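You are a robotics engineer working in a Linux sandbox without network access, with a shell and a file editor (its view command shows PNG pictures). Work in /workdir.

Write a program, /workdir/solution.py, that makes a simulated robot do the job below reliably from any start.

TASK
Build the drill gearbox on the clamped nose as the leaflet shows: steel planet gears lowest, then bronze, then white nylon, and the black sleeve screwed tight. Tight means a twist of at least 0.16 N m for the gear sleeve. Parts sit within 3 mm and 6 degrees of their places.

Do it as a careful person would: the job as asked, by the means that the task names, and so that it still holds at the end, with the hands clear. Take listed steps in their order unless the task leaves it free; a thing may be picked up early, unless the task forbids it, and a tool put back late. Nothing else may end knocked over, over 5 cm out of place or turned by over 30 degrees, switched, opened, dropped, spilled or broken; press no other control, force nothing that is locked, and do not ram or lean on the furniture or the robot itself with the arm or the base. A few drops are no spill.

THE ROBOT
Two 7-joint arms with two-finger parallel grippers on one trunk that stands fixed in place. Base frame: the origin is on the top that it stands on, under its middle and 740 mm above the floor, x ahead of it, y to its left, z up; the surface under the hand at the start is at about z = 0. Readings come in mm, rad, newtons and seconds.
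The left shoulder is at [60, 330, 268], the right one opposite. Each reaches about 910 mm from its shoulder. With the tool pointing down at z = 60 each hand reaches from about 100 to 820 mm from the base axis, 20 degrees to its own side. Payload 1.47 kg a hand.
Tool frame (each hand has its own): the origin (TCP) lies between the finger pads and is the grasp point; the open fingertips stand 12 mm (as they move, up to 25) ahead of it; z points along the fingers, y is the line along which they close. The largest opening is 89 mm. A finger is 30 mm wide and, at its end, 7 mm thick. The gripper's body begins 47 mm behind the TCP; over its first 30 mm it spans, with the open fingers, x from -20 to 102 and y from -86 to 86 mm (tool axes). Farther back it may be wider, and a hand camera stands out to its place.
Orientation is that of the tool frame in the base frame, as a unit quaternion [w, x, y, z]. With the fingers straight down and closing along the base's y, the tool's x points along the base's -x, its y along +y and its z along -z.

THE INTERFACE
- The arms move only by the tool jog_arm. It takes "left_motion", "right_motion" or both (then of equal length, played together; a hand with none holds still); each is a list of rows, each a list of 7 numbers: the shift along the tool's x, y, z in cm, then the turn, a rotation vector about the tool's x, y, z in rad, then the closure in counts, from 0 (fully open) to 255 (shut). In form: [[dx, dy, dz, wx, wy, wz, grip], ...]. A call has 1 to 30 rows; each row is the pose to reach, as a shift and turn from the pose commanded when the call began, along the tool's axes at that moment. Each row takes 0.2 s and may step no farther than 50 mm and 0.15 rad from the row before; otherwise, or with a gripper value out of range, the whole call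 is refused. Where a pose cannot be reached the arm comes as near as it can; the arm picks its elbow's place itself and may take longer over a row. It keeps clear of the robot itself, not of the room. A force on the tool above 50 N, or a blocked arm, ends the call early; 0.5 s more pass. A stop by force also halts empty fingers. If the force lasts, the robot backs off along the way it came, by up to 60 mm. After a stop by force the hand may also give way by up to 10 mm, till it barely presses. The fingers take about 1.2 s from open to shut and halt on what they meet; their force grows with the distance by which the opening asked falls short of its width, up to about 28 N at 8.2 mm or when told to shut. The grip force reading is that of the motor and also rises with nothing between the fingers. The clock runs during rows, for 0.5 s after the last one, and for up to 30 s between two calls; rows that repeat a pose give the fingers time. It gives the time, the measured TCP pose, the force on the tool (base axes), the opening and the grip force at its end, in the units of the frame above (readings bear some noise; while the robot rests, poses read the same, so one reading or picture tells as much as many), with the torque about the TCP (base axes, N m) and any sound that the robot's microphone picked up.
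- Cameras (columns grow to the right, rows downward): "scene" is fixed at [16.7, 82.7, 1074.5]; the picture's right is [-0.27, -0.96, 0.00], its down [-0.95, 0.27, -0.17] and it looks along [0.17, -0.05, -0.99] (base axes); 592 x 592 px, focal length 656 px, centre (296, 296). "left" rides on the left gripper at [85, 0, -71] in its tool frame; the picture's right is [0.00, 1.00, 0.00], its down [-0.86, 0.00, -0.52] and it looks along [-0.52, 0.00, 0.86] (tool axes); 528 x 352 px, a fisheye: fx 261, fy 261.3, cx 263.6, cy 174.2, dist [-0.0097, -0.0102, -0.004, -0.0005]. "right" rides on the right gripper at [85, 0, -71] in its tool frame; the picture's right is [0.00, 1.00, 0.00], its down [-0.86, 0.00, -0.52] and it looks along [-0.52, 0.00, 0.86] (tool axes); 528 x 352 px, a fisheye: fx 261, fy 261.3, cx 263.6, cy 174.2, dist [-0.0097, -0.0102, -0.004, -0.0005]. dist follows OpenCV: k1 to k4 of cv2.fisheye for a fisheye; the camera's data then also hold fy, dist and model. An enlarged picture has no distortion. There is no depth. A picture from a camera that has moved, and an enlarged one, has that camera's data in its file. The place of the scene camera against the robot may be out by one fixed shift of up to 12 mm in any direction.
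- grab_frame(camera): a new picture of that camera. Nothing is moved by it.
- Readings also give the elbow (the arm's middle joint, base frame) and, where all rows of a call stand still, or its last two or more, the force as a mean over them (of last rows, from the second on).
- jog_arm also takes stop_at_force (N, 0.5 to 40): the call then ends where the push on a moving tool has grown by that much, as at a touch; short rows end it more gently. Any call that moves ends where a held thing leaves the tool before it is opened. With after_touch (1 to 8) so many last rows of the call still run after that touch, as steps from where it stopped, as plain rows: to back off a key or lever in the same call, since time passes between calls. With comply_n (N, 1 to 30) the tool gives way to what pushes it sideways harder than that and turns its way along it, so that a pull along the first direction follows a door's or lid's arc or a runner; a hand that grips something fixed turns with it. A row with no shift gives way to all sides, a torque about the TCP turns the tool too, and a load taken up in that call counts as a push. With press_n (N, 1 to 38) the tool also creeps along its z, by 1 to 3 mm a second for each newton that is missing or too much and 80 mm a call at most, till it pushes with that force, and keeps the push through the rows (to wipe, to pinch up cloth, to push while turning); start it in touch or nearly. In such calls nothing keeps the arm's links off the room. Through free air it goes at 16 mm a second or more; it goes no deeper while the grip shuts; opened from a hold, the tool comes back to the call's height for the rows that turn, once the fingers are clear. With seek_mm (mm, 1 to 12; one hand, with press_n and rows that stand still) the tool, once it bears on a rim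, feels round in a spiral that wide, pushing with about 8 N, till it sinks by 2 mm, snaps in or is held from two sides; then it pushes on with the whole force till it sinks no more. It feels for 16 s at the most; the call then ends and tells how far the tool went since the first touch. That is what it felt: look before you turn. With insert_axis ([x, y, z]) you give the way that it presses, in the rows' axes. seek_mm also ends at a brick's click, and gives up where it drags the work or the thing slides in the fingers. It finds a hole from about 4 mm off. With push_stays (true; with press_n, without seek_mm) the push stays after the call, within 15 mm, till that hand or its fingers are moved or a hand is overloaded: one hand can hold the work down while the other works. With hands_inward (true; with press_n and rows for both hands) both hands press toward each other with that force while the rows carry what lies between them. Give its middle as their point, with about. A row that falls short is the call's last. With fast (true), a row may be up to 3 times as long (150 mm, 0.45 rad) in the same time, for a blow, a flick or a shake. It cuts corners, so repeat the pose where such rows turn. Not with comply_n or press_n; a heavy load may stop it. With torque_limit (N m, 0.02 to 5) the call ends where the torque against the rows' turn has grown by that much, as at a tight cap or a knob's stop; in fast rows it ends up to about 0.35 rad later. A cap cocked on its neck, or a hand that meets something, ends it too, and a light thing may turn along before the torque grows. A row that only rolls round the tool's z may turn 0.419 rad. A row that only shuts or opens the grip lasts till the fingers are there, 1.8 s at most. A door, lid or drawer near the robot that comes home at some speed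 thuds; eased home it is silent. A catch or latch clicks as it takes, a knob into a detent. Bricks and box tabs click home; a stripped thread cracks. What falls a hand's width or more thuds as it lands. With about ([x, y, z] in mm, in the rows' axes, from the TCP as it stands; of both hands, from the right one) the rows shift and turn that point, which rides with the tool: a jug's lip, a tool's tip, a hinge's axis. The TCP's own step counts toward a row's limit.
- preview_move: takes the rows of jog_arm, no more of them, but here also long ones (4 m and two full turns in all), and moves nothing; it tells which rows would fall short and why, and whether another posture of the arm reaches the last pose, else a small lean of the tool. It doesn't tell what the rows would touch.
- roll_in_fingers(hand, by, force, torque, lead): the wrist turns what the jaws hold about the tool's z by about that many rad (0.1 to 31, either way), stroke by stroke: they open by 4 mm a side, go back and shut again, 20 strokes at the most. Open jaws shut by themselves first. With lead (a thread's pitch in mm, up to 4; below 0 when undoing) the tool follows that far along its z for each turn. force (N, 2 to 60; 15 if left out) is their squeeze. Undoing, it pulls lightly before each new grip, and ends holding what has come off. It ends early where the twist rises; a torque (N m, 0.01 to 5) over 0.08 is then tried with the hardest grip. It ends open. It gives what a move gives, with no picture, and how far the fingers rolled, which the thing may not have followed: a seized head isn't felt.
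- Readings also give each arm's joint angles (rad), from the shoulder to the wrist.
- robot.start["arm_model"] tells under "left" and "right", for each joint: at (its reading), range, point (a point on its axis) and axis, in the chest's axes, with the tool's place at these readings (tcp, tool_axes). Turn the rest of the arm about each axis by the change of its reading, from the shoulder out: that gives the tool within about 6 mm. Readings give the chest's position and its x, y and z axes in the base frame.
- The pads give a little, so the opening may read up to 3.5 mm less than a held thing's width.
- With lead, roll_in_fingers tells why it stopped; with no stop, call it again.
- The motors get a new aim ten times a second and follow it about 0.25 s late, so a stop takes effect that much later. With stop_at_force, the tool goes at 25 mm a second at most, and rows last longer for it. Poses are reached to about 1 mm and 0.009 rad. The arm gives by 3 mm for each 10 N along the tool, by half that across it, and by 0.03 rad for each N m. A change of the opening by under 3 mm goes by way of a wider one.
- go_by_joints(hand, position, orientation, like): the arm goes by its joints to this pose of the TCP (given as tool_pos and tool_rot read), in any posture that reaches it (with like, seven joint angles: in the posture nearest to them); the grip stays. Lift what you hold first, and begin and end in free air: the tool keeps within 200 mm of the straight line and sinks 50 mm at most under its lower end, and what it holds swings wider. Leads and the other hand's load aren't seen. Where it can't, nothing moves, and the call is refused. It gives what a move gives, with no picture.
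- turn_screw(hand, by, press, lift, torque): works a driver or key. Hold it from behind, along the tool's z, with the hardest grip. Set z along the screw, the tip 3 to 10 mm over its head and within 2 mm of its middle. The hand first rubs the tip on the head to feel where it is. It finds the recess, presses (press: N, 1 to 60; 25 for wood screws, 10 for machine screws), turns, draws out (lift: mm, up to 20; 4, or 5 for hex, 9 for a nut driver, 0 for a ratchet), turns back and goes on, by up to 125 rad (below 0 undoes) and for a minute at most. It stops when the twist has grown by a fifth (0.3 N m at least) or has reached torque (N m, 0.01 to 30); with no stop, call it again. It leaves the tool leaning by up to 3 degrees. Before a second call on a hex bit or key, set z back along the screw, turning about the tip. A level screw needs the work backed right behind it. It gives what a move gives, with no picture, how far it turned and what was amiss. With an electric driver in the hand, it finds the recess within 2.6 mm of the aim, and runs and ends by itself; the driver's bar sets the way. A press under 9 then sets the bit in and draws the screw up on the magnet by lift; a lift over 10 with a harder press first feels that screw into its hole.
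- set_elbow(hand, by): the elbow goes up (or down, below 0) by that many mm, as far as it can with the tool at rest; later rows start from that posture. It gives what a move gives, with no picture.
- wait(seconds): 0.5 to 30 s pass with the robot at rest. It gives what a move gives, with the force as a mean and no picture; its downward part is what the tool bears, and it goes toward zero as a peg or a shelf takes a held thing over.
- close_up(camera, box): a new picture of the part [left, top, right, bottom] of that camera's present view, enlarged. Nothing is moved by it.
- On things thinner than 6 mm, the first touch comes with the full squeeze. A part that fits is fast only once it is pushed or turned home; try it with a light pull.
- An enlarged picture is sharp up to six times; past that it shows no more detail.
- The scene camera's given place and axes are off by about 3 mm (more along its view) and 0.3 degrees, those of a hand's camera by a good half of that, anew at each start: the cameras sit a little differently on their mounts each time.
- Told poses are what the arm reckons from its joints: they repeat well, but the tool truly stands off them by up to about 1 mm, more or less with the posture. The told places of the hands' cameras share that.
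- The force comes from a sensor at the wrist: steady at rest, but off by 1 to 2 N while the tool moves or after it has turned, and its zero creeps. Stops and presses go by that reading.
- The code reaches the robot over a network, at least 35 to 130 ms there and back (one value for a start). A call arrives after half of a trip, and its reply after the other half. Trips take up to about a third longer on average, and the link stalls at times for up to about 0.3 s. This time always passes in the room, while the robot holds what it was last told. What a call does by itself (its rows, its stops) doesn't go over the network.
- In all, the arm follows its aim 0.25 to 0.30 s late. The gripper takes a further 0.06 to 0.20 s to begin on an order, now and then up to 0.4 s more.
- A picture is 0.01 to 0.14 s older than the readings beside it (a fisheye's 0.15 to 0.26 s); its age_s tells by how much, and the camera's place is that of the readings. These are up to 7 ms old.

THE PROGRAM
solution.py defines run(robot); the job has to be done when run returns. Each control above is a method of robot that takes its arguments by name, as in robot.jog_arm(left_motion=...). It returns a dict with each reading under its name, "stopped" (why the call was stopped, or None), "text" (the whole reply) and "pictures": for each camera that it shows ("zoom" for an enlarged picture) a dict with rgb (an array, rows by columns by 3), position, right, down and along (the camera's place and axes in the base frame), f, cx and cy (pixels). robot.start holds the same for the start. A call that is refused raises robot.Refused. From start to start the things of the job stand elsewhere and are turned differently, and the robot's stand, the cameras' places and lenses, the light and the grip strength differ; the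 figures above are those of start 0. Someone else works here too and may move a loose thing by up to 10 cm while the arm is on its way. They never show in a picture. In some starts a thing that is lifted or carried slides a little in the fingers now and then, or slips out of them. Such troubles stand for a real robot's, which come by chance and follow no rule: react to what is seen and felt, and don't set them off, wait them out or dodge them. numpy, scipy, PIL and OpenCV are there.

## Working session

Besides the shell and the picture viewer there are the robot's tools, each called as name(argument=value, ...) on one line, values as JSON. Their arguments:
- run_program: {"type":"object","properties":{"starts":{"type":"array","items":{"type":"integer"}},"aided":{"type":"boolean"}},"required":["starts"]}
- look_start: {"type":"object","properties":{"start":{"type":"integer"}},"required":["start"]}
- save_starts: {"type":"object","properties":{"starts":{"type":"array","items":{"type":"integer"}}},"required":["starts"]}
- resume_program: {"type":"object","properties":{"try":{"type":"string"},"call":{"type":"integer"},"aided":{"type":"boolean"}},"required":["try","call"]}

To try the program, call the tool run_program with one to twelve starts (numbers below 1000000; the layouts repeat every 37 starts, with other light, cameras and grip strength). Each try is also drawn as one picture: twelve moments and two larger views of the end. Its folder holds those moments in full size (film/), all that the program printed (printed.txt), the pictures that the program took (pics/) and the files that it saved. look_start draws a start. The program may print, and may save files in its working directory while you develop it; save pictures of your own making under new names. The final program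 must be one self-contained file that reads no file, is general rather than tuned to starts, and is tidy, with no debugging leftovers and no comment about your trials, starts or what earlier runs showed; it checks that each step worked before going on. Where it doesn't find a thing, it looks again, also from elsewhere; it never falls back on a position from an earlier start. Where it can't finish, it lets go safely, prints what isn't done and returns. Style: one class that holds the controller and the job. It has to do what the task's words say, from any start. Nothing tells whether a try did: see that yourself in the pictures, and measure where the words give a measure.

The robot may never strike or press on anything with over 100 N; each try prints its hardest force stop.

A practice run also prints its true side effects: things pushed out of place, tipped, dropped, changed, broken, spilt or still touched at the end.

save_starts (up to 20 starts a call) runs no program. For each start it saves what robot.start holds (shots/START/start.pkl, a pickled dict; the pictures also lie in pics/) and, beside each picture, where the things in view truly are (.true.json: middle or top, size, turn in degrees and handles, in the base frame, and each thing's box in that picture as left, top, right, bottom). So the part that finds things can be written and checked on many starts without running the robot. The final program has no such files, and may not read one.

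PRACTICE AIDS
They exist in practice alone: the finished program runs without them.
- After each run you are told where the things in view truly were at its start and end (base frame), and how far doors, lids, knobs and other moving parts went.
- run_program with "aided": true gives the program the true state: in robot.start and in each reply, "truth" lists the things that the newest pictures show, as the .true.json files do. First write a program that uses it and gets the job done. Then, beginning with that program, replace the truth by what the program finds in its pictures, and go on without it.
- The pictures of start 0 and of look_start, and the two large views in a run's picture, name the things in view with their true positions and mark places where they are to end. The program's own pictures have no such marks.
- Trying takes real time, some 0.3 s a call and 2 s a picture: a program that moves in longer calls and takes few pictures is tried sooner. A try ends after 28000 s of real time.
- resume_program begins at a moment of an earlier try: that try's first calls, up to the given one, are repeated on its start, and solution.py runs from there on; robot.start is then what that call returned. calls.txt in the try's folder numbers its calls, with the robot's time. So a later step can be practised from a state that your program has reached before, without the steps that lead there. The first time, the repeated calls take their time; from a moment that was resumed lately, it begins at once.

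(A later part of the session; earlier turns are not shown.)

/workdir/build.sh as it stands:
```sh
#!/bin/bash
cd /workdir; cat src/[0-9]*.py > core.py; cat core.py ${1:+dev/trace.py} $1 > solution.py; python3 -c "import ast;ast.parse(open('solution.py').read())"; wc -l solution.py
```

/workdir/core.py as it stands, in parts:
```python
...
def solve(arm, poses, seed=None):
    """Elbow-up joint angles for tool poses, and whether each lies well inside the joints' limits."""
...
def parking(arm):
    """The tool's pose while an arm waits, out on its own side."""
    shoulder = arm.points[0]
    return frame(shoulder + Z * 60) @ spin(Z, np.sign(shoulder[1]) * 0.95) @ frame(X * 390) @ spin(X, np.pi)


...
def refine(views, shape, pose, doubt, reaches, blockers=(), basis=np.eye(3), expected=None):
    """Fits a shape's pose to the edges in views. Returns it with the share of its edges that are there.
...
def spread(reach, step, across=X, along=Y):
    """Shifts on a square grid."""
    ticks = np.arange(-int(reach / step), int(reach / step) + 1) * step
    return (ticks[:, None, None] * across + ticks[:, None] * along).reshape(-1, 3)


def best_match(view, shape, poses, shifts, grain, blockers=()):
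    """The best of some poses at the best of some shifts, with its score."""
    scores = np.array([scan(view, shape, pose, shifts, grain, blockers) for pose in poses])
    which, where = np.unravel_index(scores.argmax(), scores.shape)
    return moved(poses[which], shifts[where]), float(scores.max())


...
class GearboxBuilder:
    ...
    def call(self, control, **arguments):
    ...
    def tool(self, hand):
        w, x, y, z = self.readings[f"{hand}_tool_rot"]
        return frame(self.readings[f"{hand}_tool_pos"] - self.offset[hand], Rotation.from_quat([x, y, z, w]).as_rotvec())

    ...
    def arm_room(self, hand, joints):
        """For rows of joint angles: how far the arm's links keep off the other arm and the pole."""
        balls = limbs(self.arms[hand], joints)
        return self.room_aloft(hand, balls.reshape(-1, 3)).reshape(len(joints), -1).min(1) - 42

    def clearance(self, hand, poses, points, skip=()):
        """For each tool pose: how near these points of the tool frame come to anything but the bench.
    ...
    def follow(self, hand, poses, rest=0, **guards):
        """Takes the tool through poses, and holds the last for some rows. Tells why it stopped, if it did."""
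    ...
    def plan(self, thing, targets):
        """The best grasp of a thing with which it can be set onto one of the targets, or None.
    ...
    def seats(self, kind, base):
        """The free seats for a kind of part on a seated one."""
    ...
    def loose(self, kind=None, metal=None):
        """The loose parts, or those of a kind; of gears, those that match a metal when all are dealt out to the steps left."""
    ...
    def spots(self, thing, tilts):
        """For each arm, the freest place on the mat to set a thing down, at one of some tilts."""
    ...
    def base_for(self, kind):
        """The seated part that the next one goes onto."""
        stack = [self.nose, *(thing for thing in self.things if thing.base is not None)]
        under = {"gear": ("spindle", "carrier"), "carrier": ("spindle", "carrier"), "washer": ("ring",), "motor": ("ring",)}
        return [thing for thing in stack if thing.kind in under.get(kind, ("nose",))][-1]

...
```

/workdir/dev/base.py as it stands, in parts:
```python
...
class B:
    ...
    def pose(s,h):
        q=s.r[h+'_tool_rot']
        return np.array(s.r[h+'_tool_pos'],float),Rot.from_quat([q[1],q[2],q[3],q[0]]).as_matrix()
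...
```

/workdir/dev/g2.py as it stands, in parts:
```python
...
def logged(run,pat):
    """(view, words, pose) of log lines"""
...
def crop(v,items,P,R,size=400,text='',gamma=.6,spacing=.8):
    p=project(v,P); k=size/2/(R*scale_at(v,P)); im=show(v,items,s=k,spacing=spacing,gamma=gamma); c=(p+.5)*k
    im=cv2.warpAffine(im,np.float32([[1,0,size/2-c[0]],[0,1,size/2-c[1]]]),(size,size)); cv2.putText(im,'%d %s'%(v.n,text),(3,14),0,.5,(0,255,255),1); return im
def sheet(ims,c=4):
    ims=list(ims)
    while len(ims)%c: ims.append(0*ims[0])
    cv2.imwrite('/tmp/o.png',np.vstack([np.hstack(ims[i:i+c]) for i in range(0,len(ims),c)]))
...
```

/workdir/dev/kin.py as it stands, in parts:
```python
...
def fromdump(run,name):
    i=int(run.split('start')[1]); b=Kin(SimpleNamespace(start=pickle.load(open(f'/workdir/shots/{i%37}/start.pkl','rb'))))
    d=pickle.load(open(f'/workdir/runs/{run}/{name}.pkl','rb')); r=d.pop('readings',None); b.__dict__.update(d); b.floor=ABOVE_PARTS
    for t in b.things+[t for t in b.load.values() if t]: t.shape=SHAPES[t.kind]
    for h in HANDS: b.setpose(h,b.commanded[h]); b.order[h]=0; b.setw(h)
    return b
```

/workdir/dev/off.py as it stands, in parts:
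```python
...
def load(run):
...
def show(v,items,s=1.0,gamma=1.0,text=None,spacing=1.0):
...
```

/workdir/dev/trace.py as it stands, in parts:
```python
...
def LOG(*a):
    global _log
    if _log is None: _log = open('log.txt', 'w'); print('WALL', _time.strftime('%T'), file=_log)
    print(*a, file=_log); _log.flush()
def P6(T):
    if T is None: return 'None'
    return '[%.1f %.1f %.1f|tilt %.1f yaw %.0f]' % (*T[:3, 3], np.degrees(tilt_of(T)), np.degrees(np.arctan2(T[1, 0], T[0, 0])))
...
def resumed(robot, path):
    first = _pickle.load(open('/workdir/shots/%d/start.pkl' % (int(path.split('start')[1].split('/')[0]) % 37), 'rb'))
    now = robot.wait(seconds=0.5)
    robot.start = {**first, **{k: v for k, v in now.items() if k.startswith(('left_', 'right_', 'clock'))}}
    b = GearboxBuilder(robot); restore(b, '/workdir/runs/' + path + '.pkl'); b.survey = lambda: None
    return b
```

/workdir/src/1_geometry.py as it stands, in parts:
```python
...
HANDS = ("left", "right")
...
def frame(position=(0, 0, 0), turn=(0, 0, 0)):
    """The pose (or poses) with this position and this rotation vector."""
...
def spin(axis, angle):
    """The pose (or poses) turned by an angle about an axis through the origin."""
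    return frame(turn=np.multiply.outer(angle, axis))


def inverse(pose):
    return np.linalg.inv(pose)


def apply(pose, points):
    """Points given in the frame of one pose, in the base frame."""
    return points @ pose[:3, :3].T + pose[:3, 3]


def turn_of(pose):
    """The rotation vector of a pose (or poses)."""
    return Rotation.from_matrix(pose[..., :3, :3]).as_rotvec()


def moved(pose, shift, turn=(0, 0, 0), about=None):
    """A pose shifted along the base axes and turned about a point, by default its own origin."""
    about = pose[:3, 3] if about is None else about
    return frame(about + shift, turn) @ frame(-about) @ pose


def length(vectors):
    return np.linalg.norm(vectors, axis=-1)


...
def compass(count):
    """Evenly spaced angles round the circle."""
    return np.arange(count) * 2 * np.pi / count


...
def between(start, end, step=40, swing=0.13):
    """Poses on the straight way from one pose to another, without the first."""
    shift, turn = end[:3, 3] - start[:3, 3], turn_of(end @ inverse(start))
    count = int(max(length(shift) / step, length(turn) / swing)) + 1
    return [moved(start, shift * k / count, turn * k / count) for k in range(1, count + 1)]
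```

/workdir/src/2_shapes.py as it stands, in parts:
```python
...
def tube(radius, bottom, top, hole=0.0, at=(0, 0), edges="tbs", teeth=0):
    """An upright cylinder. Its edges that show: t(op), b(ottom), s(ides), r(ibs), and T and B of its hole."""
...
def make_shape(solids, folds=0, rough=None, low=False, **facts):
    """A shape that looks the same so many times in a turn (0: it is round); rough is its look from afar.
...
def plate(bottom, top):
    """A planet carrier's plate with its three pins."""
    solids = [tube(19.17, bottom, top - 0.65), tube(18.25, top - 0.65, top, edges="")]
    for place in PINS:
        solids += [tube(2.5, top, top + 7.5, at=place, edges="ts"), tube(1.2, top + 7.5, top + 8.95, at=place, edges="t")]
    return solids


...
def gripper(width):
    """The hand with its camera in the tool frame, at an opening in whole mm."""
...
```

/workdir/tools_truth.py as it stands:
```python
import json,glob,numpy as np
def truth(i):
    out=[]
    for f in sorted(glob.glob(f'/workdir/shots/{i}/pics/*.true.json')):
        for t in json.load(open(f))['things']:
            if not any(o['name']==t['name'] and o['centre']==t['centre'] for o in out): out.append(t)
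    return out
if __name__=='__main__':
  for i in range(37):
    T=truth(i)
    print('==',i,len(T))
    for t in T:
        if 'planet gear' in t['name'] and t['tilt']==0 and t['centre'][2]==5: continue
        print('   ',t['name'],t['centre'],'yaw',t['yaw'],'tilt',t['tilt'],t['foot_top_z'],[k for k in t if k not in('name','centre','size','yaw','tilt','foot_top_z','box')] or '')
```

```bash
cd /workdir/dev; cat > /tmp/a.py <<'E'
from g2 import *
ims=[]
for run in ('032_start40','032_start37'):
    V=load(run)
    for v,w,T in logged(run,'(held|VERIFY) washer'):
        ims.append(cv2.resize(show(v,[],gamma=.7),(528,528)))
sheet(ims,2)
E
PYTHONPATH=. python3 /tmp/a.py; grep -A12 "DUMP s13" ../runs/032_start37/log.txt | cut -c1-200
```

```text
DUMP s13 296
STEP ('washer', None) 
plan washer [275.5 -170.2 27.2|tilt 0.6 yaw -2] 1.4s ('left', 'cost 0.32', '[275.4 -170.1 48.5|tilt 0.6 yaw -180]', 53.0)
  #297 jog_ l n8 2.0s [275.4 -170.6 106.0|tilt 0.5 yaw -180] F [0.4, 0.1, 0.2] Tz 0.0 w 52.7 0.0 q3 -0.06 ['head pan, tilt: [0.061, 1.173]']
  #299 jog_ l n4 4.9s [275.8 -170.3 82.5|tilt 0.5 yaw -180] F [0.0, 0.3, 0.2] Tz -0.01 w 52.7 0.0 q3 -0.09 ['head pan, tilt: [0.061, 1.173]']
refit washer [275.5 -170.2 27.2|tilt 0.6 yaw -2] -> [276.3 -169.3 26.9|tilt 0.7 yaw -3] 0.92
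plan washer [276.3 -169.3 26.9|tilt 0.7 yaw -3] 1.0s ('left', 'cost 0.31', '[276.6 -169.3 48.2|tilt 0.7 yaw 180]', 53.0)
  #301 jog_ l n2 1.4s [276.9 -169.4 57.6|tilt 0.7 yaw -180] F [0.1, 0.4, 0.4] Tz 0.01 w 52.7 0.0 q3 -0.08 ['head pan, tilt: [0.061, 1.173]']
  #302 jog_ l n3 1.1s [276.7 -170.3 48.8|tilt 0.7 yaw -180] F [0.0, 0.0, 0.0] Tz -0.01 w 52.7 0.0 q3 -0.07 ['head pan, tilt: [0.061, 1.173]']
  #303 jog_ l n1 2.4s [277.6 -170.5 53.8|tilt 0.6 yaw -180] F [-0.9, 3.2, 10.1] Tz 0.01 w 0.0 21.0 q3 -0.07 ['head pan, tilt: [0.061, 1.173]']
  #304 jog_ l n1 3.1s [277.5 -170.0 53.6|tilt 0.6 yaw -180] F [0.0, -0.1, -0.3] Tz -0.01 w 52.7 0.0 q3 -0.07 ['head pan, tilt: [0.061, 1.173]']
  #305 jog_ l n4 1.3s [277.1 -169.7 82.2|tilt 0.7 yaw -180] F [0.1, -0.4, -0.1] Tz -0.01 w 52.7 0.0 q3 -0.07 ['head pan, tilt: [0.061, 1.173]']
SETBACK the fingers didn't close on the washerTraceback (most recent call last):
  File "/tmp/a.py", line 1, in <module>
    from g2 import *
  File "/workdir/dev/g2.py", line 1, in <module>
    from kin import *
  File "/workdir/dev/kin.py", line 2, in <module>
    from off import *
  File "/workdir/dev/off.py", line 3, in <module>
    from core import *
  File "/workdir/core.py", line 11, in <module>
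    import cv2
ModuleNotFoundError: No module named 'cv2'
```

View /tmp/o.png

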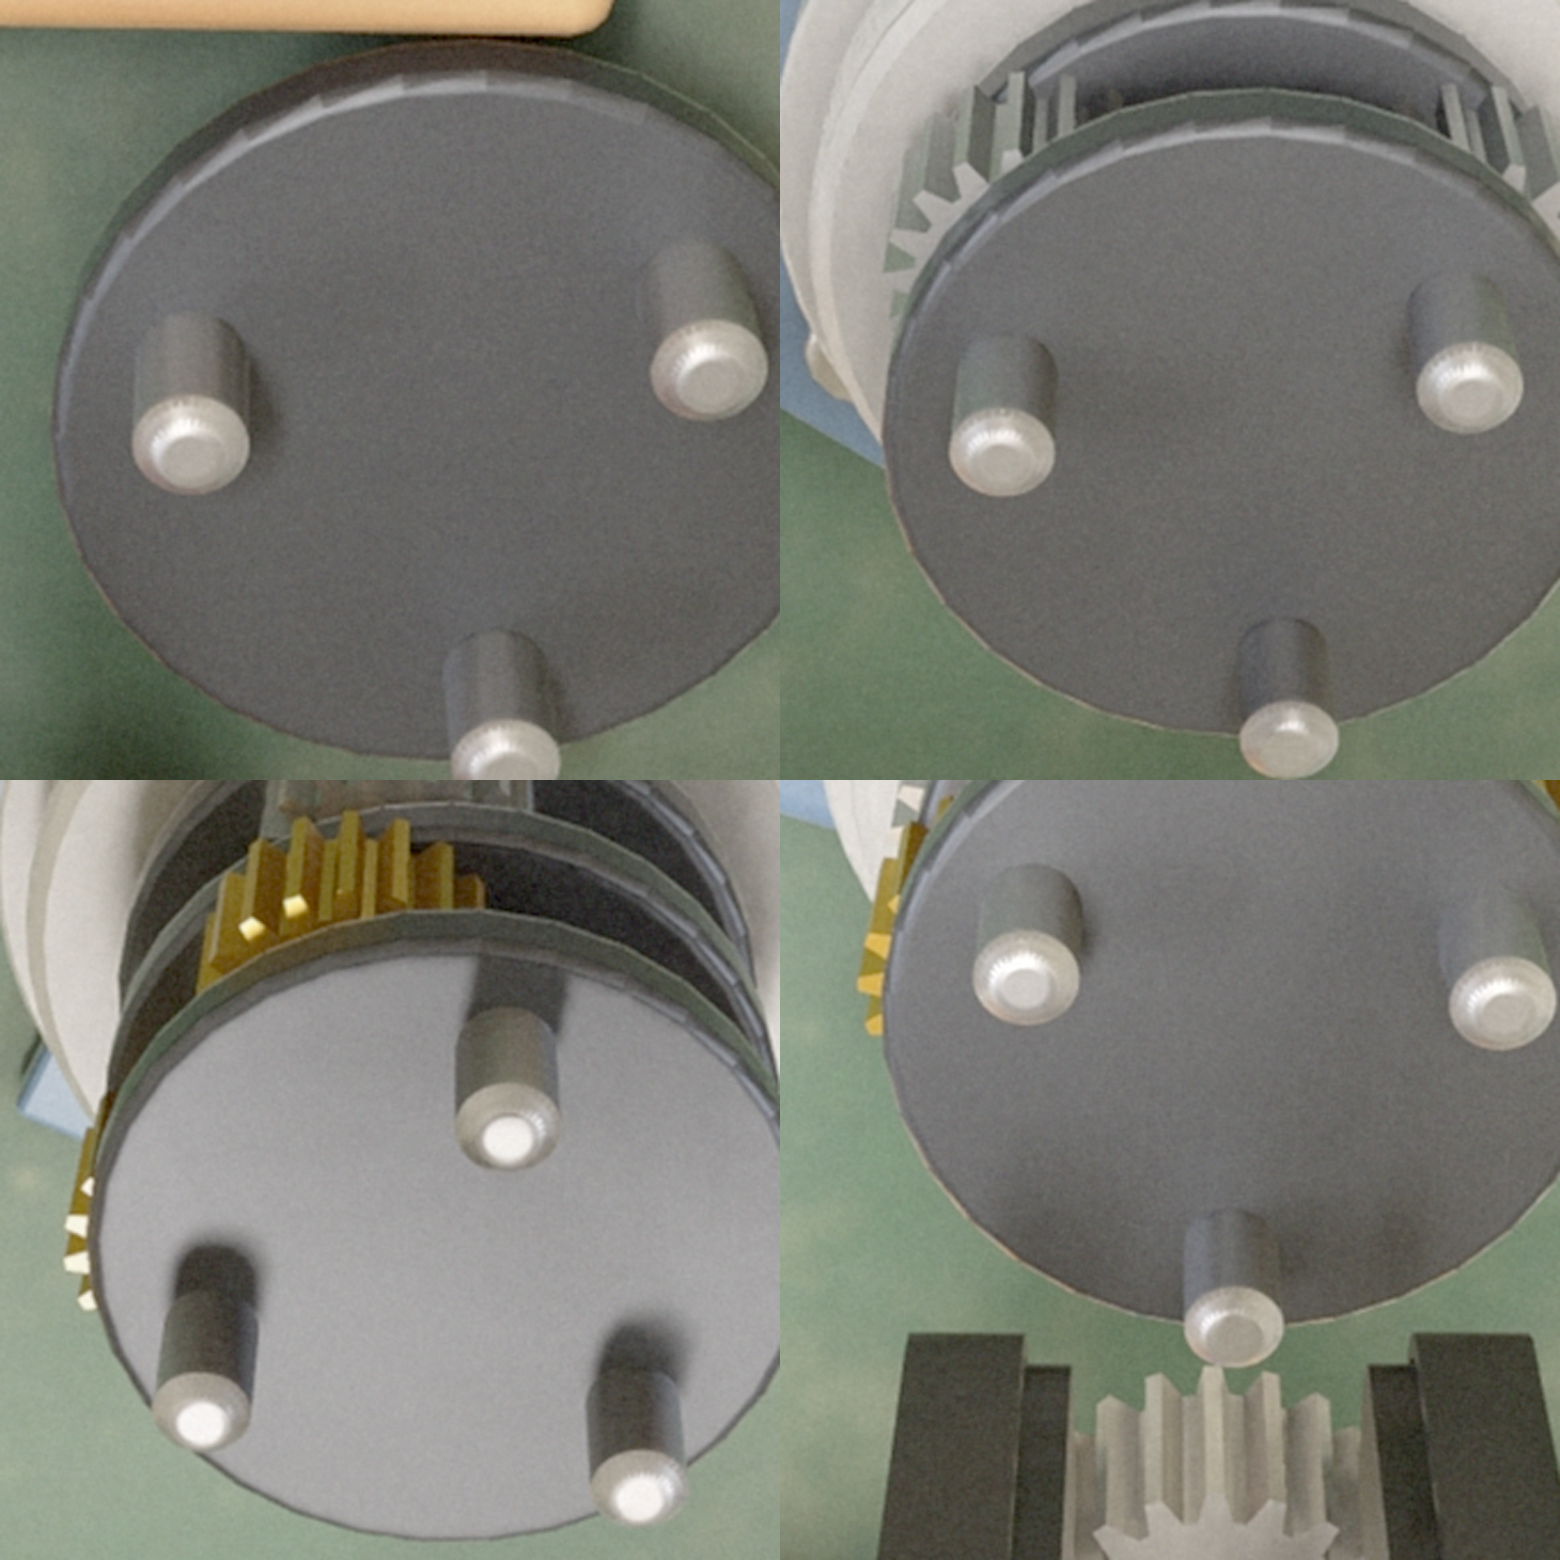

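```bash
cd /workdir/dev; echo $PYTHONPATH; cat > /workdir/py <<'E'
#!/bin/bash
cd /workdir/dev; PYTHONPATH=/workdir/dev:$PYTHONPATH exec python3 "$@"
E
chmod +x /workdir/py; /workdir/py /tmp/a.py
```

```text
(no output)
```

View /tmp/o.png

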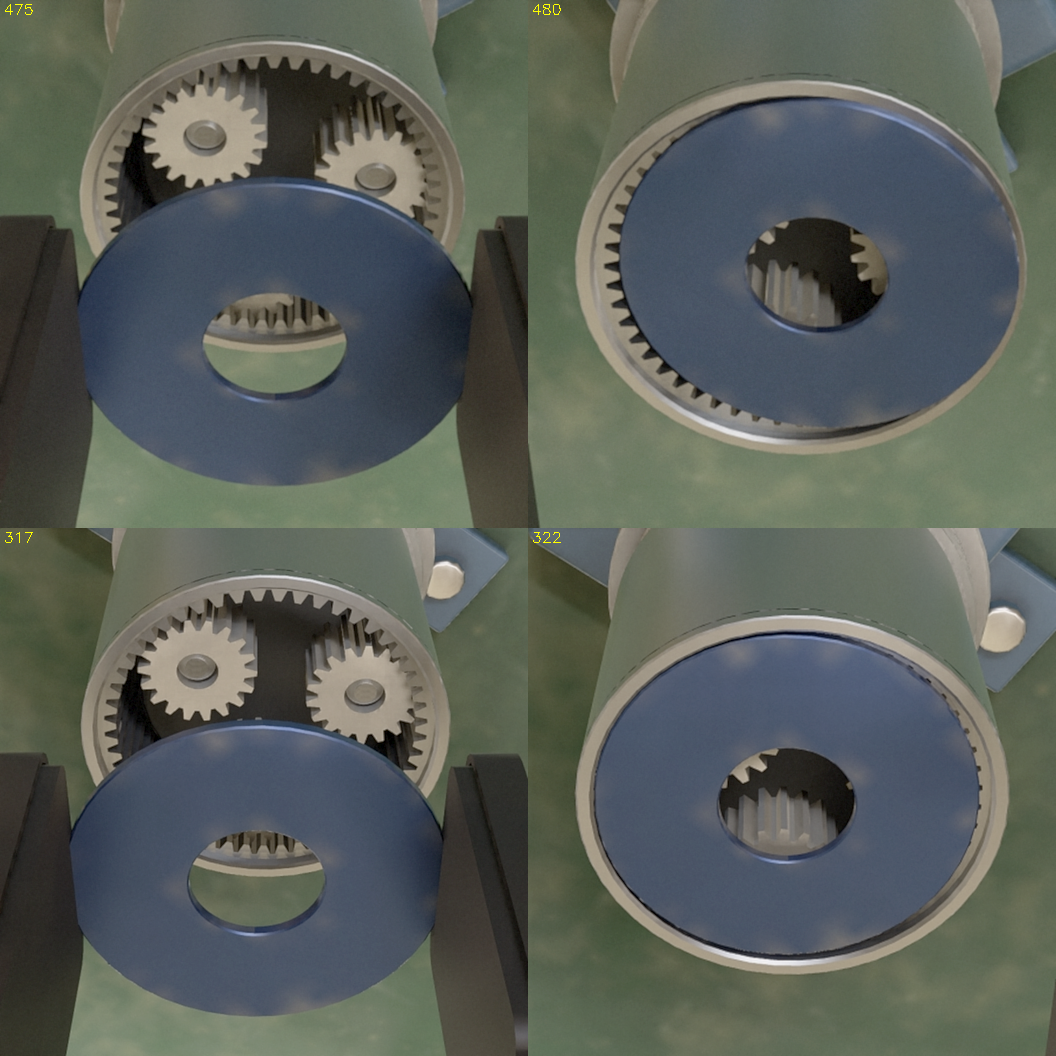

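```bash
cd /workdir; cat > /tmp/a.py <<'E'
from g2 import *
from tools_truth import truth
import collections
print(collections.Counter((t['centre'][2],tuple(t['foot_top_z']),t['tilt']) for i in range(37) for t in truth(i) if 'washer' in t['name']))
ims=[]
for run,ns in (('032_start46',None),('032_start63',None),('032_start39',None),('032_start38',None)):
    V=load(run)
    n=0
    for l in open(f'/workdir/runs/{run}/log.txt'):
        m=re.match(r'  #(\d+)',l)
        if m: n=int(m[1])
        elif l.startswith('refit carrier') and n+1 in V:
            print(run,n+1,l.strip())
            ims.append(cv2.resize(show(V[n+1],[],gamma=.7),(400,400)))
sheet(ims[:12],4)
E
./py /tmp/a.py
```

```text
Counter({(27.0, (26.0, 28.0), 0): 37})
032_start46 128 refit carrier [380.6 -116.7 0.0|tilt 0.1 yaw 12] -> [380.7 -116.2 0.0|tilt 0.1 yaw 11] 0.91
032_start46 192 refit carrier [303.3 14.6 21.9|tilt 179.3 yaw 90] -> [303.8 14.9 21.8|tilt 179.2 yaw 49] 0.53
032_start46 195 refit carrier [303.8 14.9 21.8|tilt 179.2 yaw 49] -> [301.3 16.3 15.4|tilt 179.8 yaw 50] 0.73
032_start39 130 refit carrier [297.6 -68.4 0.1|tilt 0.6 yaw 103] -> [297.8 -68.3 0.0|tilt 0.1 yaw 103] 0.82
032_start39 194 refit carrier [380.8 -387.8 3.1|tilt 30.9 yaw 158] -> [378.5 -390.5 -2.3|tilt 29.4 yaw 156] 0.75
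032_start38 136 refit carrier [183.9 -283.2 3.1|tilt 31.3 yaw -141] -> [185.0 -284.6 2.7|tilt 32.6 yaw -140] 0.62
032_start38 197 refit carrier [217.1 -166.4 29.1|tilt 178.2 yaw 65] -> [218.3 -162.5 26.8|tilt 176.2 yaw 8] 0.39
```

View /tmp/o.png

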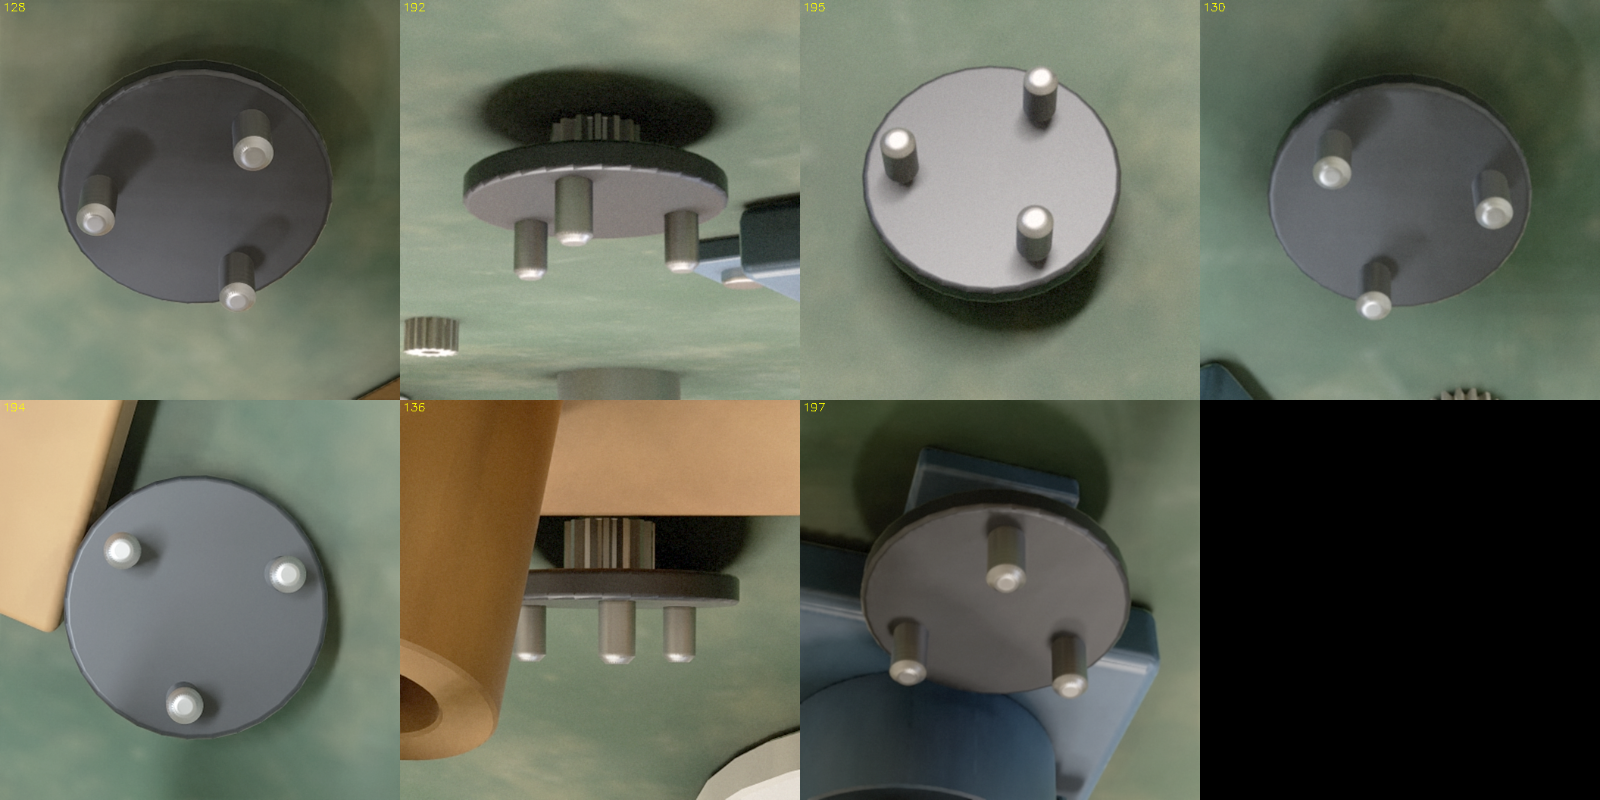

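```bash
cd /workdir; cat > /tmp/a.py <<'E'
from g2 import *
ims=[]
for run in ('032_start54',):
    V=load(run)
    n=0
    for l in open(f'/workdir/runs/{run}/log.txt'):
        m=re.match(r'  #(\d+)',l)
        if m: n=int(m[1])
        elif l.startswith(('refit carrier','held carrier')) and n+1 in V:
            print(run,n+1,l.strip())
            ims.append(cv2.resize(show(V[n+1],[],gamma=.7),(400,400)))
sheet(ims[:8],4)
E
./py /tmp/a.py; grep -v '^  #' runs/032_start54/log.txt | grep -E "FOUND (carrier|motor|spindle|sleeve|ring)|CONFIRM|GONE|MISSING|SETBACK|None$|plan (sleeve)|refit (sleeve)" | cut -c1-130 | uniq | head -50
```

```text
032_start54 139 refit carrier [377.7 -258.2 3.0|tilt 31.4 yaw -15] -> [378.9 -259.1 2.0|tilt 31.4 yaw -16] 0.81
032_start54 145 held carrier [-14.5 -0.6 29.3|tilt 150.3 yaw -73] 0.86
032_start54 251 refit carrier [157.1 -256.9 22.3|tilt 177.6 yaw 163] -> [156.2 -257.7 17.8|tilt 179.2 yaw 67] 0.75
032_start54 291 refit carrier [371.0 168.7 2.7|tilt 30.5 yaw -35] -> [371.1 168.2 2.0|tilt 30.5 yaw -36] 0.71
032_start54 297 held carrier [5.3 0.3 30.3|tilt 150.9 yaw 117] 0.64
FOUND sleeve [95.9 91.6 0.3|tilt 0.6 yaw 3] 0.98 0.85 56
FOUND ring [256.7 127.0 0.1|tilt 0.3 yaw 2] 0.88 0.85 66
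FOUND motor [330.6 -31.3 25.6|tilt 95.5 yaw 47] 0.95 0.77 50
FOUND spindle [399.9 -103.5 5.7|tilt 71.3 yaw 148] 0.89 0.77 50
FOUND carrier [377.7 -258.2 3.0|tilt 31.4 yaw -15] 0.87 0.77 40
FOUND carrier [157.1 -256.9 22.3|tilt 177.6 yaw 163] 0.85 0.77 42
CONFIRM gear [304.4 100.2 6.6|tilt 90.6 yaw 23] 0.72 62
MISSING [] total 302 mount [-1.13  1.08  0.28] [ 3.49  0.5  -4.62] offset [0.78 0.45 0.  ]
SETBACK there is no free way for the hand
plan carrier [157.1 -256.9 22.3|tilt 177.6 yaw 163] 1.4s None
FOUND sleeve [228.5 -255.6 45.0|tilt 94.6 yaw -85] 0.88 0.8 221
plan carrier [157.1 -256.9 22.3|tilt 177.6 yaw 163] 1.9s None
plan carrier [157.1 -256.9 22.3|tilt 177.6 yaw 163] 2.1s None
SETBACK the carrier can't be reached
plan carrier [157.1 -256.9 22.3|tilt 177.6 yaw 163] 1.2s None
plan sleeve [228.5 -255.6 45.0|tilt 94.6 yaw -85] 1.7s ('left', 'cost 2.00', '[231.1 -192.2 56.0|tilt 51.4 yaw -73]', 66.5)
plan sleeve [228.5 -255.6 45.0|tilt 94.6 yaw -85] 1.9s ('left', 'cost 2.02', '[229.9 -188.3 51.6|tilt 51.4 yaw -73]', 66.5)
refit sleeve [228.5 -255.6 45.0|tilt 94.6 yaw -85] -> [239.3 -255.7 43.0|tilt 92.2 yaw -36] 0.15
SETBACK the sleeve isn't where it was
plan carrier [157.1 -256.9 22.3|tilt 177.6 yaw 163] 1.2s None
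FOUND sleeve [228.4 -255.8 45.0|tilt 94.7 yaw -85] 0.89 0.8 227
plan carrier [157.1 -256.9 22.3|tilt 177.6 yaw 163] 1.4s None
plan carrier [157.1 -256.9 22.3|tilt 177.6 yaw 163] 1.3s None
SETBACK the carrier can't be reached
plan carrier [157.1 -256.9 22.3|tilt 177.6 yaw 163] 1.2s None
plan carrier [157.1 -256.9 22.3|tilt 177.6 yaw 163] 1.3s None
plan sleeve [228.4 -255.8 45.0|tilt 94.7 yaw -85] 1.8s ('left', 'cost 2.00', '[231.0 -192.4 56.0|tilt 51.5 yaw -73]', 66.5)
refit sleeve [228.4 -255.8 45.0|tilt 94.7 yaw -85] -> [239.0 -257.1 43.0|tilt 92.3 yaw -52] 0.16
SETBACK the sleeve isn't where it was
plan carrier [157.1 -256.9 22.3|tilt 177.6 yaw 163] 1.3s None
FOUND sleeve [228.3 -255.7 44.8|tilt 94.5 yaw -85] 0.90 0.8 233
plan carrier [157.1 -256.9 22.3|tilt 177.6 yaw 163] 1.2s None
SETBACK the carrier can't be reached
plan carrier [157.1 -256.9 22.3|tilt 177.6 yaw 163] 1.2s None
plan sleeve [228.3 -255.7 44.8|tilt 94.5 yaw -85] 1.7s ('left', 'cost 2.00', '[229.7 -188.5 51.6|tilt 51.3 yaw -73]', 66.5)
refit sleeve [228.3 -255.7 44.8|tilt 94.5 yaw -85] -> [237.7 -257.5 39.5|tilt 92.3 yaw -79] 0.15
SETBACK the sleeve isn't where it was
plan carrier [157.1 -256.9 22.3|tilt 177.6 yaw 163] 2.5s None
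FOUND sleeve [227.0 -198.2 40.5|tilt 85.5 yaw -84] 0.88 0.8 239
plan carrier [157.1 -256.9 22.3|tilt 177.6 yaw 163] 1.5s None
plan carrier [157.1 -256.9 22.3|tilt 177.6 yaw 163] 1.4s None
SETBACK the carrier can't be reached
plan carrier [157.1 -256.9 22.3|tilt 177.6 yaw 163] 1.2s None
plan carrier [157.1 -256.9 22.3|tilt 177.6 yaw 163] 1.3s None
plan sleeve [227.0 -198.2 40.5|tilt 85.5 yaw -84] 3.0s ('right', 'cost 2.33', '[233.0 -258.8 61.5|tilt 42.5 yaw -102]', 66.5)
plan sleeve [227.0 -198.2 40.5|tilt 85.5 yaw -84] 1.4s ('right', 'cost 2.04', '[233.0 -258.8 61.5|tilt 42.5 yaw -102]', 66.5)
refit sleeve [227.0 -198.2 40.5|tilt 85.5 yaw -84] -> [221.4 -194.6 40.0|tilt 84.7 yaw -110] 0.21
SETBACK the sleeve isn't where it was
plan carrier [157.1 -256.9 22.3|tilt 177.6 yaw 163] 1.3s None
GONE washer [155.6 -260.0 -1.3|tilt 19.1 yaw -18] 264
```

View /tmp/o.png

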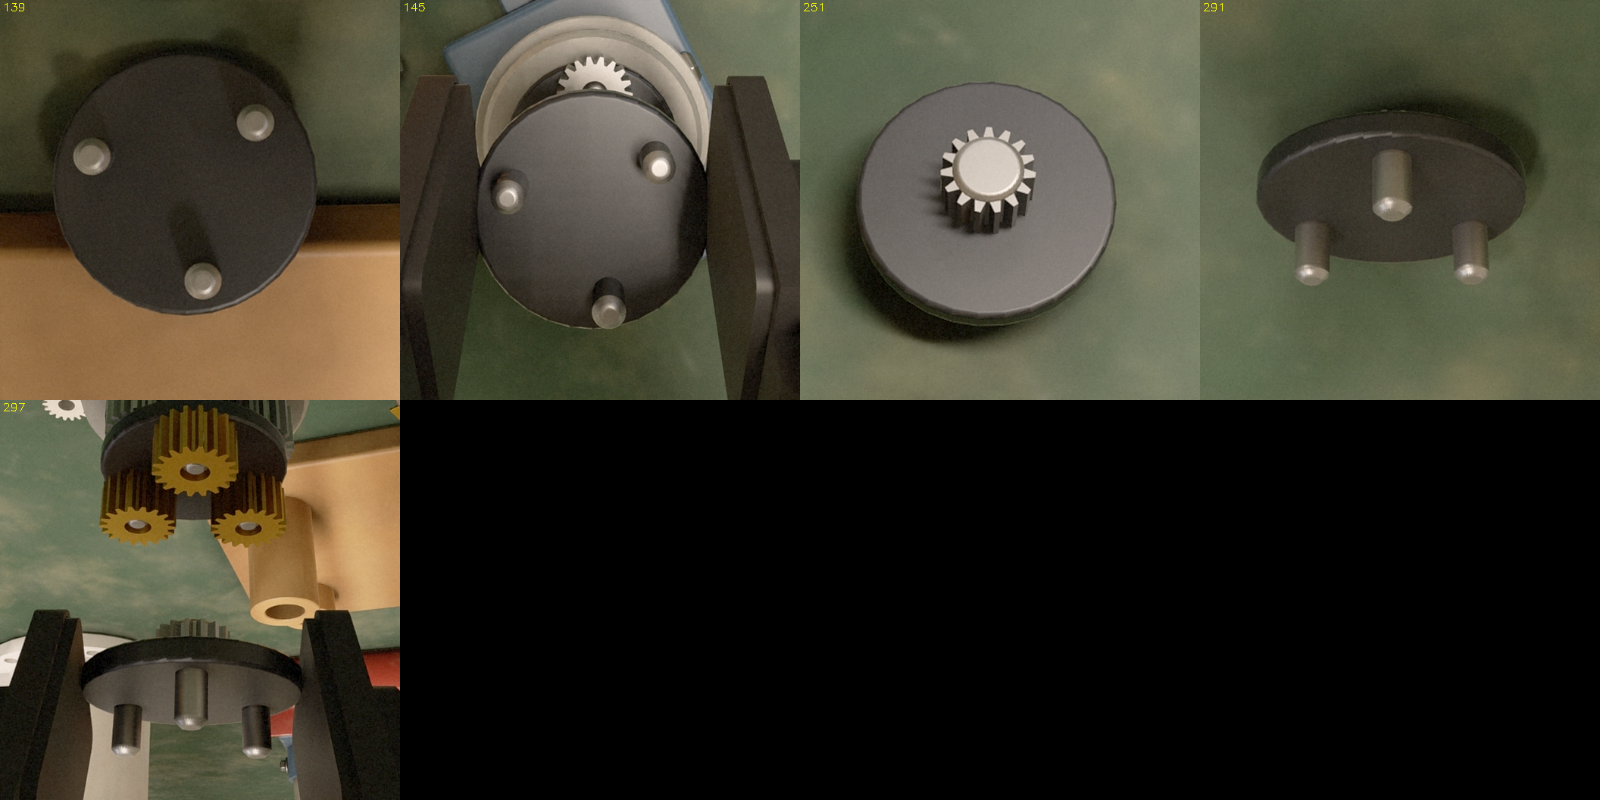

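```bash
cd /workdir; cat > /tmp/a.py <<'E'
from g2 import *
V=load('032_start54'); v=V[251]
def mk(n=15,R=6.3,z=0.6,hub=4.0,ph=0,b=9.6):
    return make_shape([tube(hub,0,z,edges='b'),tube(R,z,9,teeth=n,edges='b'),tube(18.25,8.95,9.6,edges=''),*plate(b,12.9)],folds=3)
T=frame([157,-257,21.85],X*np.pi)
best=[]
for R in (5.9,6.1,6.3,6.5):
  for hub in (3.6,4,4.4):
    sh=mk(R=R,hub=hub)
    p,s=best_match(v,sh,T@spin(Z,compass(60)/3),spread(3,.25),.25)
    p,s=refine([v],sh,p,[4,4,.1,.004,.004,.3],(.5,.4,.3,.2))
    best.append((s,R,hub,p,sh)); print(R,hub,P6(p),'%.2f'%s)
s,R,hub,p,sh=max(best,key=lambda b:b[0])
sheet([crop(v,[(sh,p)],apply(p,Z*5),22,800,spacing=.3),crop(V[42],[(sh,p)],apply(p,Z*5),40,800,spacing=3)],2)
E
./py /tmp/a.py; cat > /tmp/b.py <<'E'
from kin import *
import glob,collections
b=fromdump('032_start63',sorted(glob.glob('/workdir/runs/032_start63/s*.pkl'))[-1][-7:-4])
g=min(b.loose('gear'),key=lambda t:length(t.pose[:3,3]-[78,15,0])); print(P6(g.pose))
for t in b.things:
    if length(t.pose[:3,3]-g.pose[:3,3])<200: print(t.kind,P6(t.pose))
b.things=[t for t in b.things if t.kind!='ring']
for m in (8,5,2):
    core.BODY_MARGIN=m
    for tg in (b.seats('gear',b.base_for('gear')),b.spots(g,(0,))):
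        r=b.plan(g,tg); print(m,r and (r.hand,r.cost,P6(r.tool@spin(X,np.pi)),r.tool[:3,:3].T.round(2).tolist()))
E
./py /tmp/b.py
```

```text
5.9 3.6 [158.52 -257.32 21.81|tilt 180.0 yaw -82.0] 0.64
5.9 4 [158.53 -257.32 21.82|tilt 179.9 yaw -81.8] 0.67
5.9 4.4 [158.54 -257.29 21.80|tilt 179.9 yaw -82.0] 0.67
6.1 3.6 [158.53 -257.33 21.82|tilt 179.9 yaw -45.8] 0.64
6.1 4 [158.53 -257.34 21.83|tilt 179.9 yaw -45.8] 0.67
6.1 4.4 [158.54 -257.30 21.81|tilt 179.9 yaw -22.0] 0.67
6.3 3.6 [158.56 -257.31 21.80|tilt 179.9 yaw -69.6] 0.67
6.3 4 [158.57 -257.31 21.81|tilt 179.8 yaw -69.6] 0.71
6.3 4.4 [158.57 -257.28 21.79|tilt 179.8 yaw -69.7] 0.71
6.5 3.6 [158.59 -257.28 21.78|tilt 179.7 yaw -21.6] 0.76
6.5 4 [158.59 -257.28 21.79|tilt 179.7 yaw -45.6] 0.80
6.5 4.4 [158.59 -257.27 21.78|tilt 179.7 yaw -21.6] 0.82
[78.35 14.90 0.07|tilt 0.6 yaw 15.4]
nose [219.54 -20.24 0.00|tilt 0.0 yaw -0.6]
clamp [219.97 -20.39 0.00|tilt 0.0 yaw 0.0]
gear [156.44 -101.33 0.04|tilt 0.3 yaw 1.5]
gear [37.92 133.31 0.05|tilt 0.4 yaw 0.6]
gear [233.80 80.84 0.04|tilt 0.3 yaw 16.0]
ring [151.60 23.07 0.22|tilt 0.5 yaw 3.8]
gear [78.35 14.90 0.07|tilt 0.6 yaw 15.4]
spindle [220.21 -20.56 22.60|tilt 0.0 yaw 13.9]
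gear [216.51 -33.33 67.00|tilt 0.0 yaw 5.2]
gear [210.81 -10.96 67.00|tilt 0.0 yaw 5.1]
8 None
8 None
5 ('right', np.float64(3.2918531137550384), '[85.60 16.55 30.36|tilt 45.3 yaw -164.5]', [[-0.68, -0.19, 0.71], [-0.26, 0.97, 0.01], [-0.69, -0.18, -0.7]])
5 ('right', np.float64(3.0544860933835283), '[85.60 16.55 30.36|tilt 45.3 yaw -164.5]', [[-0.68, -0.19, 0.71], [-0.26, 0.97, 0.01], [-0.69, -0.18, -0.7]])
2 ('right', np.float64(2.0615704248153732), '[79.49 14.90 31.48|tilt 30.3 yaw 15.3]', [[0.83, 0.23, -0.5], [0.26, -0.97, -0.01], [-0.49, -0.12, -0.86]])
2 ('right', np.float64(2.049886573497272), '[79.49 14.90 31.48|tilt 30.3 yaw 15.3]', [[0.83, 0.23, -0.5], [0.26, -0.97, -0.01], [-0.49, -0.12, -0.86]])
```

View /tmp/o.png

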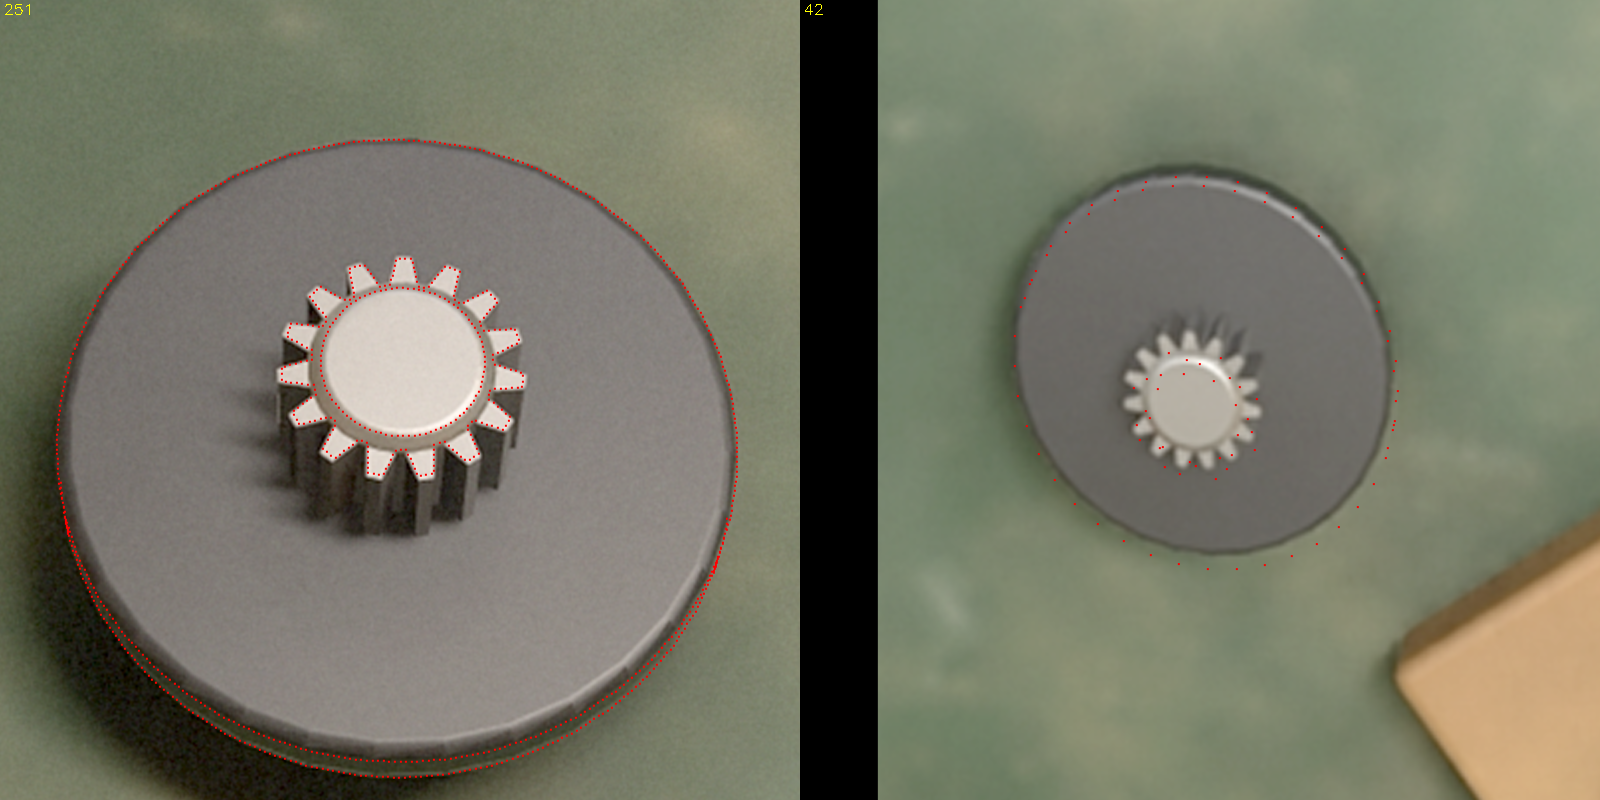

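```bash
cd /workdir; sed -n '213,216p' runs/032_start38/calls.txt | cut -c1-300; grep -l preview dev/*.py; grep -h -i -A3 "preview" runs/021*/log.txt runs/021*/printed.txt 2>/dev/null | head -8 | cut -c1-300; grep -h "fall\|short" runs/021*/*.txt | sort | uniq -c | sort -rn | head -5 | cut -c1-400
```

```text
213 569.1 s close_up
214 571.8 s jog_arm
215 572.8 s jog_arm
216 573.8 s jog_arm
dev/e1.py
dev/e12.py
dev/e7.py
```

```bash
cd /workdir; cat > dev/x1.py <<'E'
def run(robot):
    b = resumed(robot, '032_start38/s08')
    b.commanded = {h: b.tool(h) for h in HANDS}; b.order = {h: 0 for h in HANDS}
    h = 'right'; here = b.tool(h)
    def prev(poses):
        steps = inverse(b.commanded[h]) @ np.array(poses)
        rows = np.column_stack([steps[:, :3, 3] / 10, turn_of(steps), np.zeros(len(steps))])
        t = _time.time(); r = robot.preview_move(right_motion=rows.tolist()); LOG(list(r), r['stopped'], r['text'], _time.time() - t)
    back = frame([167.6, -132.2, 339]) @ spin(Z, np.radians(135)) @ spin(X, np.pi)
    prev(between(here, back))
    prev([parking(b.arms[h])])
    for d in (X, -X, Y, -Y, Z, -Z):
        prev([moved(here, 15 * d)])
    LOG(b.readings['right_joint angles'], b.readings['right_elbow'], b.readings['left_joint angles'], b.readings['left_elbow'])
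    LOG('model', solve(b.arms[h], here)[0], b.arm_room(h, solve(b.arms[h], here)[0]), b.clearance(h, here, gripper(89).coarse))
    LOG(b.follow(h, between(here, back)))
    goal = parking(b.arms[h]); x, y, z, w = Rotation.from_matrix(goal[:3, :3]).as_quat()
    r = b.call('go_by_joints', hand=h, position=goal[:3, 3].tolist(), orientation=[w, x, y, z], like=solve(b.arms[h], goal)[0][0].tolist())
    LOG(r['text'])
    robot.grab_frame(camera='scene')
E
./build.sh dev/x1.py
```

```text
1794 solution.py
```

resume_program(try="032_start38", call=214)

```text
start 38: the program ran to its end; ended at 580 s after 12 calls; force stops 0; side effects: none; picture: runs/033_start38/film.png
truly, at the start (base frame, mm): output spindle middle [248.0, -16.0, 27.0], turned -172.0 degrees; steel planet gear middle [415.0, 183.0, 5.0], turned 53.0 degrees; steel planet gear middle [153.0, -154.0, 5.0], turned 34.0 degrees; steel planet gear middle [72.0, -148.0, 5.0], turned -100.0 degrees; planet carrier middle [218.0, -167.0, 19.0], turned -82.0 degrees; bronze planet gear middle [324.0, -77.0, 5.0], turned -9.0 degrees; bronze planet gear middle [160.0, 16.0, 5.0], turned 70.0 degrees; bronze planet gear middle [324.0, -146.0, 5.0], turned -76.0 degrees; planet carrier middle [179.0, -284.0, 11.0], turned 93.0 degrees; nylon planet gear middle [266.0, -146.0, 5.0], turned -52.0 degrees; nylon planet gear middle [106.0, -86.0, 5.0], turned 72.0 degrees; nylon planet gear middle [350.0, 5.0, 5.0], turned -55.0 degrees; ring gear middle [235.0, 175.0, 22.0], turned -141.0 degrees; thrust washer middle [306.0, -293.0, 27.0], turned 81.0 degrees; drill motor middle [384.0, -59.0, 38.0], turned 32.0 degrees; gear sleeve middle [285.0, 86.0, 29.0], turned 143.0 degrees
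truly, at the end (base frame, mm): output spindle middle [220.0, -120.0, 49.0], turned -177.0 degrees; steel planet gear middle [227.0, -131.0, 71.0], turned 121.0 degrees; steel planet gear middle [226.0, -108.0, 71.0], turned 25.0 degrees; planet carrier middle [218.0, -167.0, 19.0], turned -82.0 degrees; bronze planet gear middle [225.0, -131.0, 84.0], turned 92.0 degrees; bronze planet gear middle [226.0, -108.0, 84.0], turned 11.0 degrees; bronze planet gear middle [206.0, -119.0, 84.0], turned -90.0 degrees; planet carrier middle [219.0, -119.0, 78.0], turned 58.0 degrees; nylon planet gear middle [266.0, -146.0, 5.0], turned -52.0 degrees; nylon planet gear middle [106.0, -86.0, 5.0], turned 72.0 degrees; nylon planet gear middle [350.0, 5.0, 5.0], turned -55.0 degrees; ring gear middle [235.0, 175.0, 22.0], turned -141.0 degrees; thrust washer middle [306.0, -293.0, 27.0], turned 81.0 degrees; drill motor middle [384.0, -59.0, 38.0], turned 32.0 degrees; gear sleeve middle [285.0, 86.0, 29.0], turned 143.0 degrees; thumb nut middle [200.0, -624.0, 139.0], turned -90.0 degrees
```

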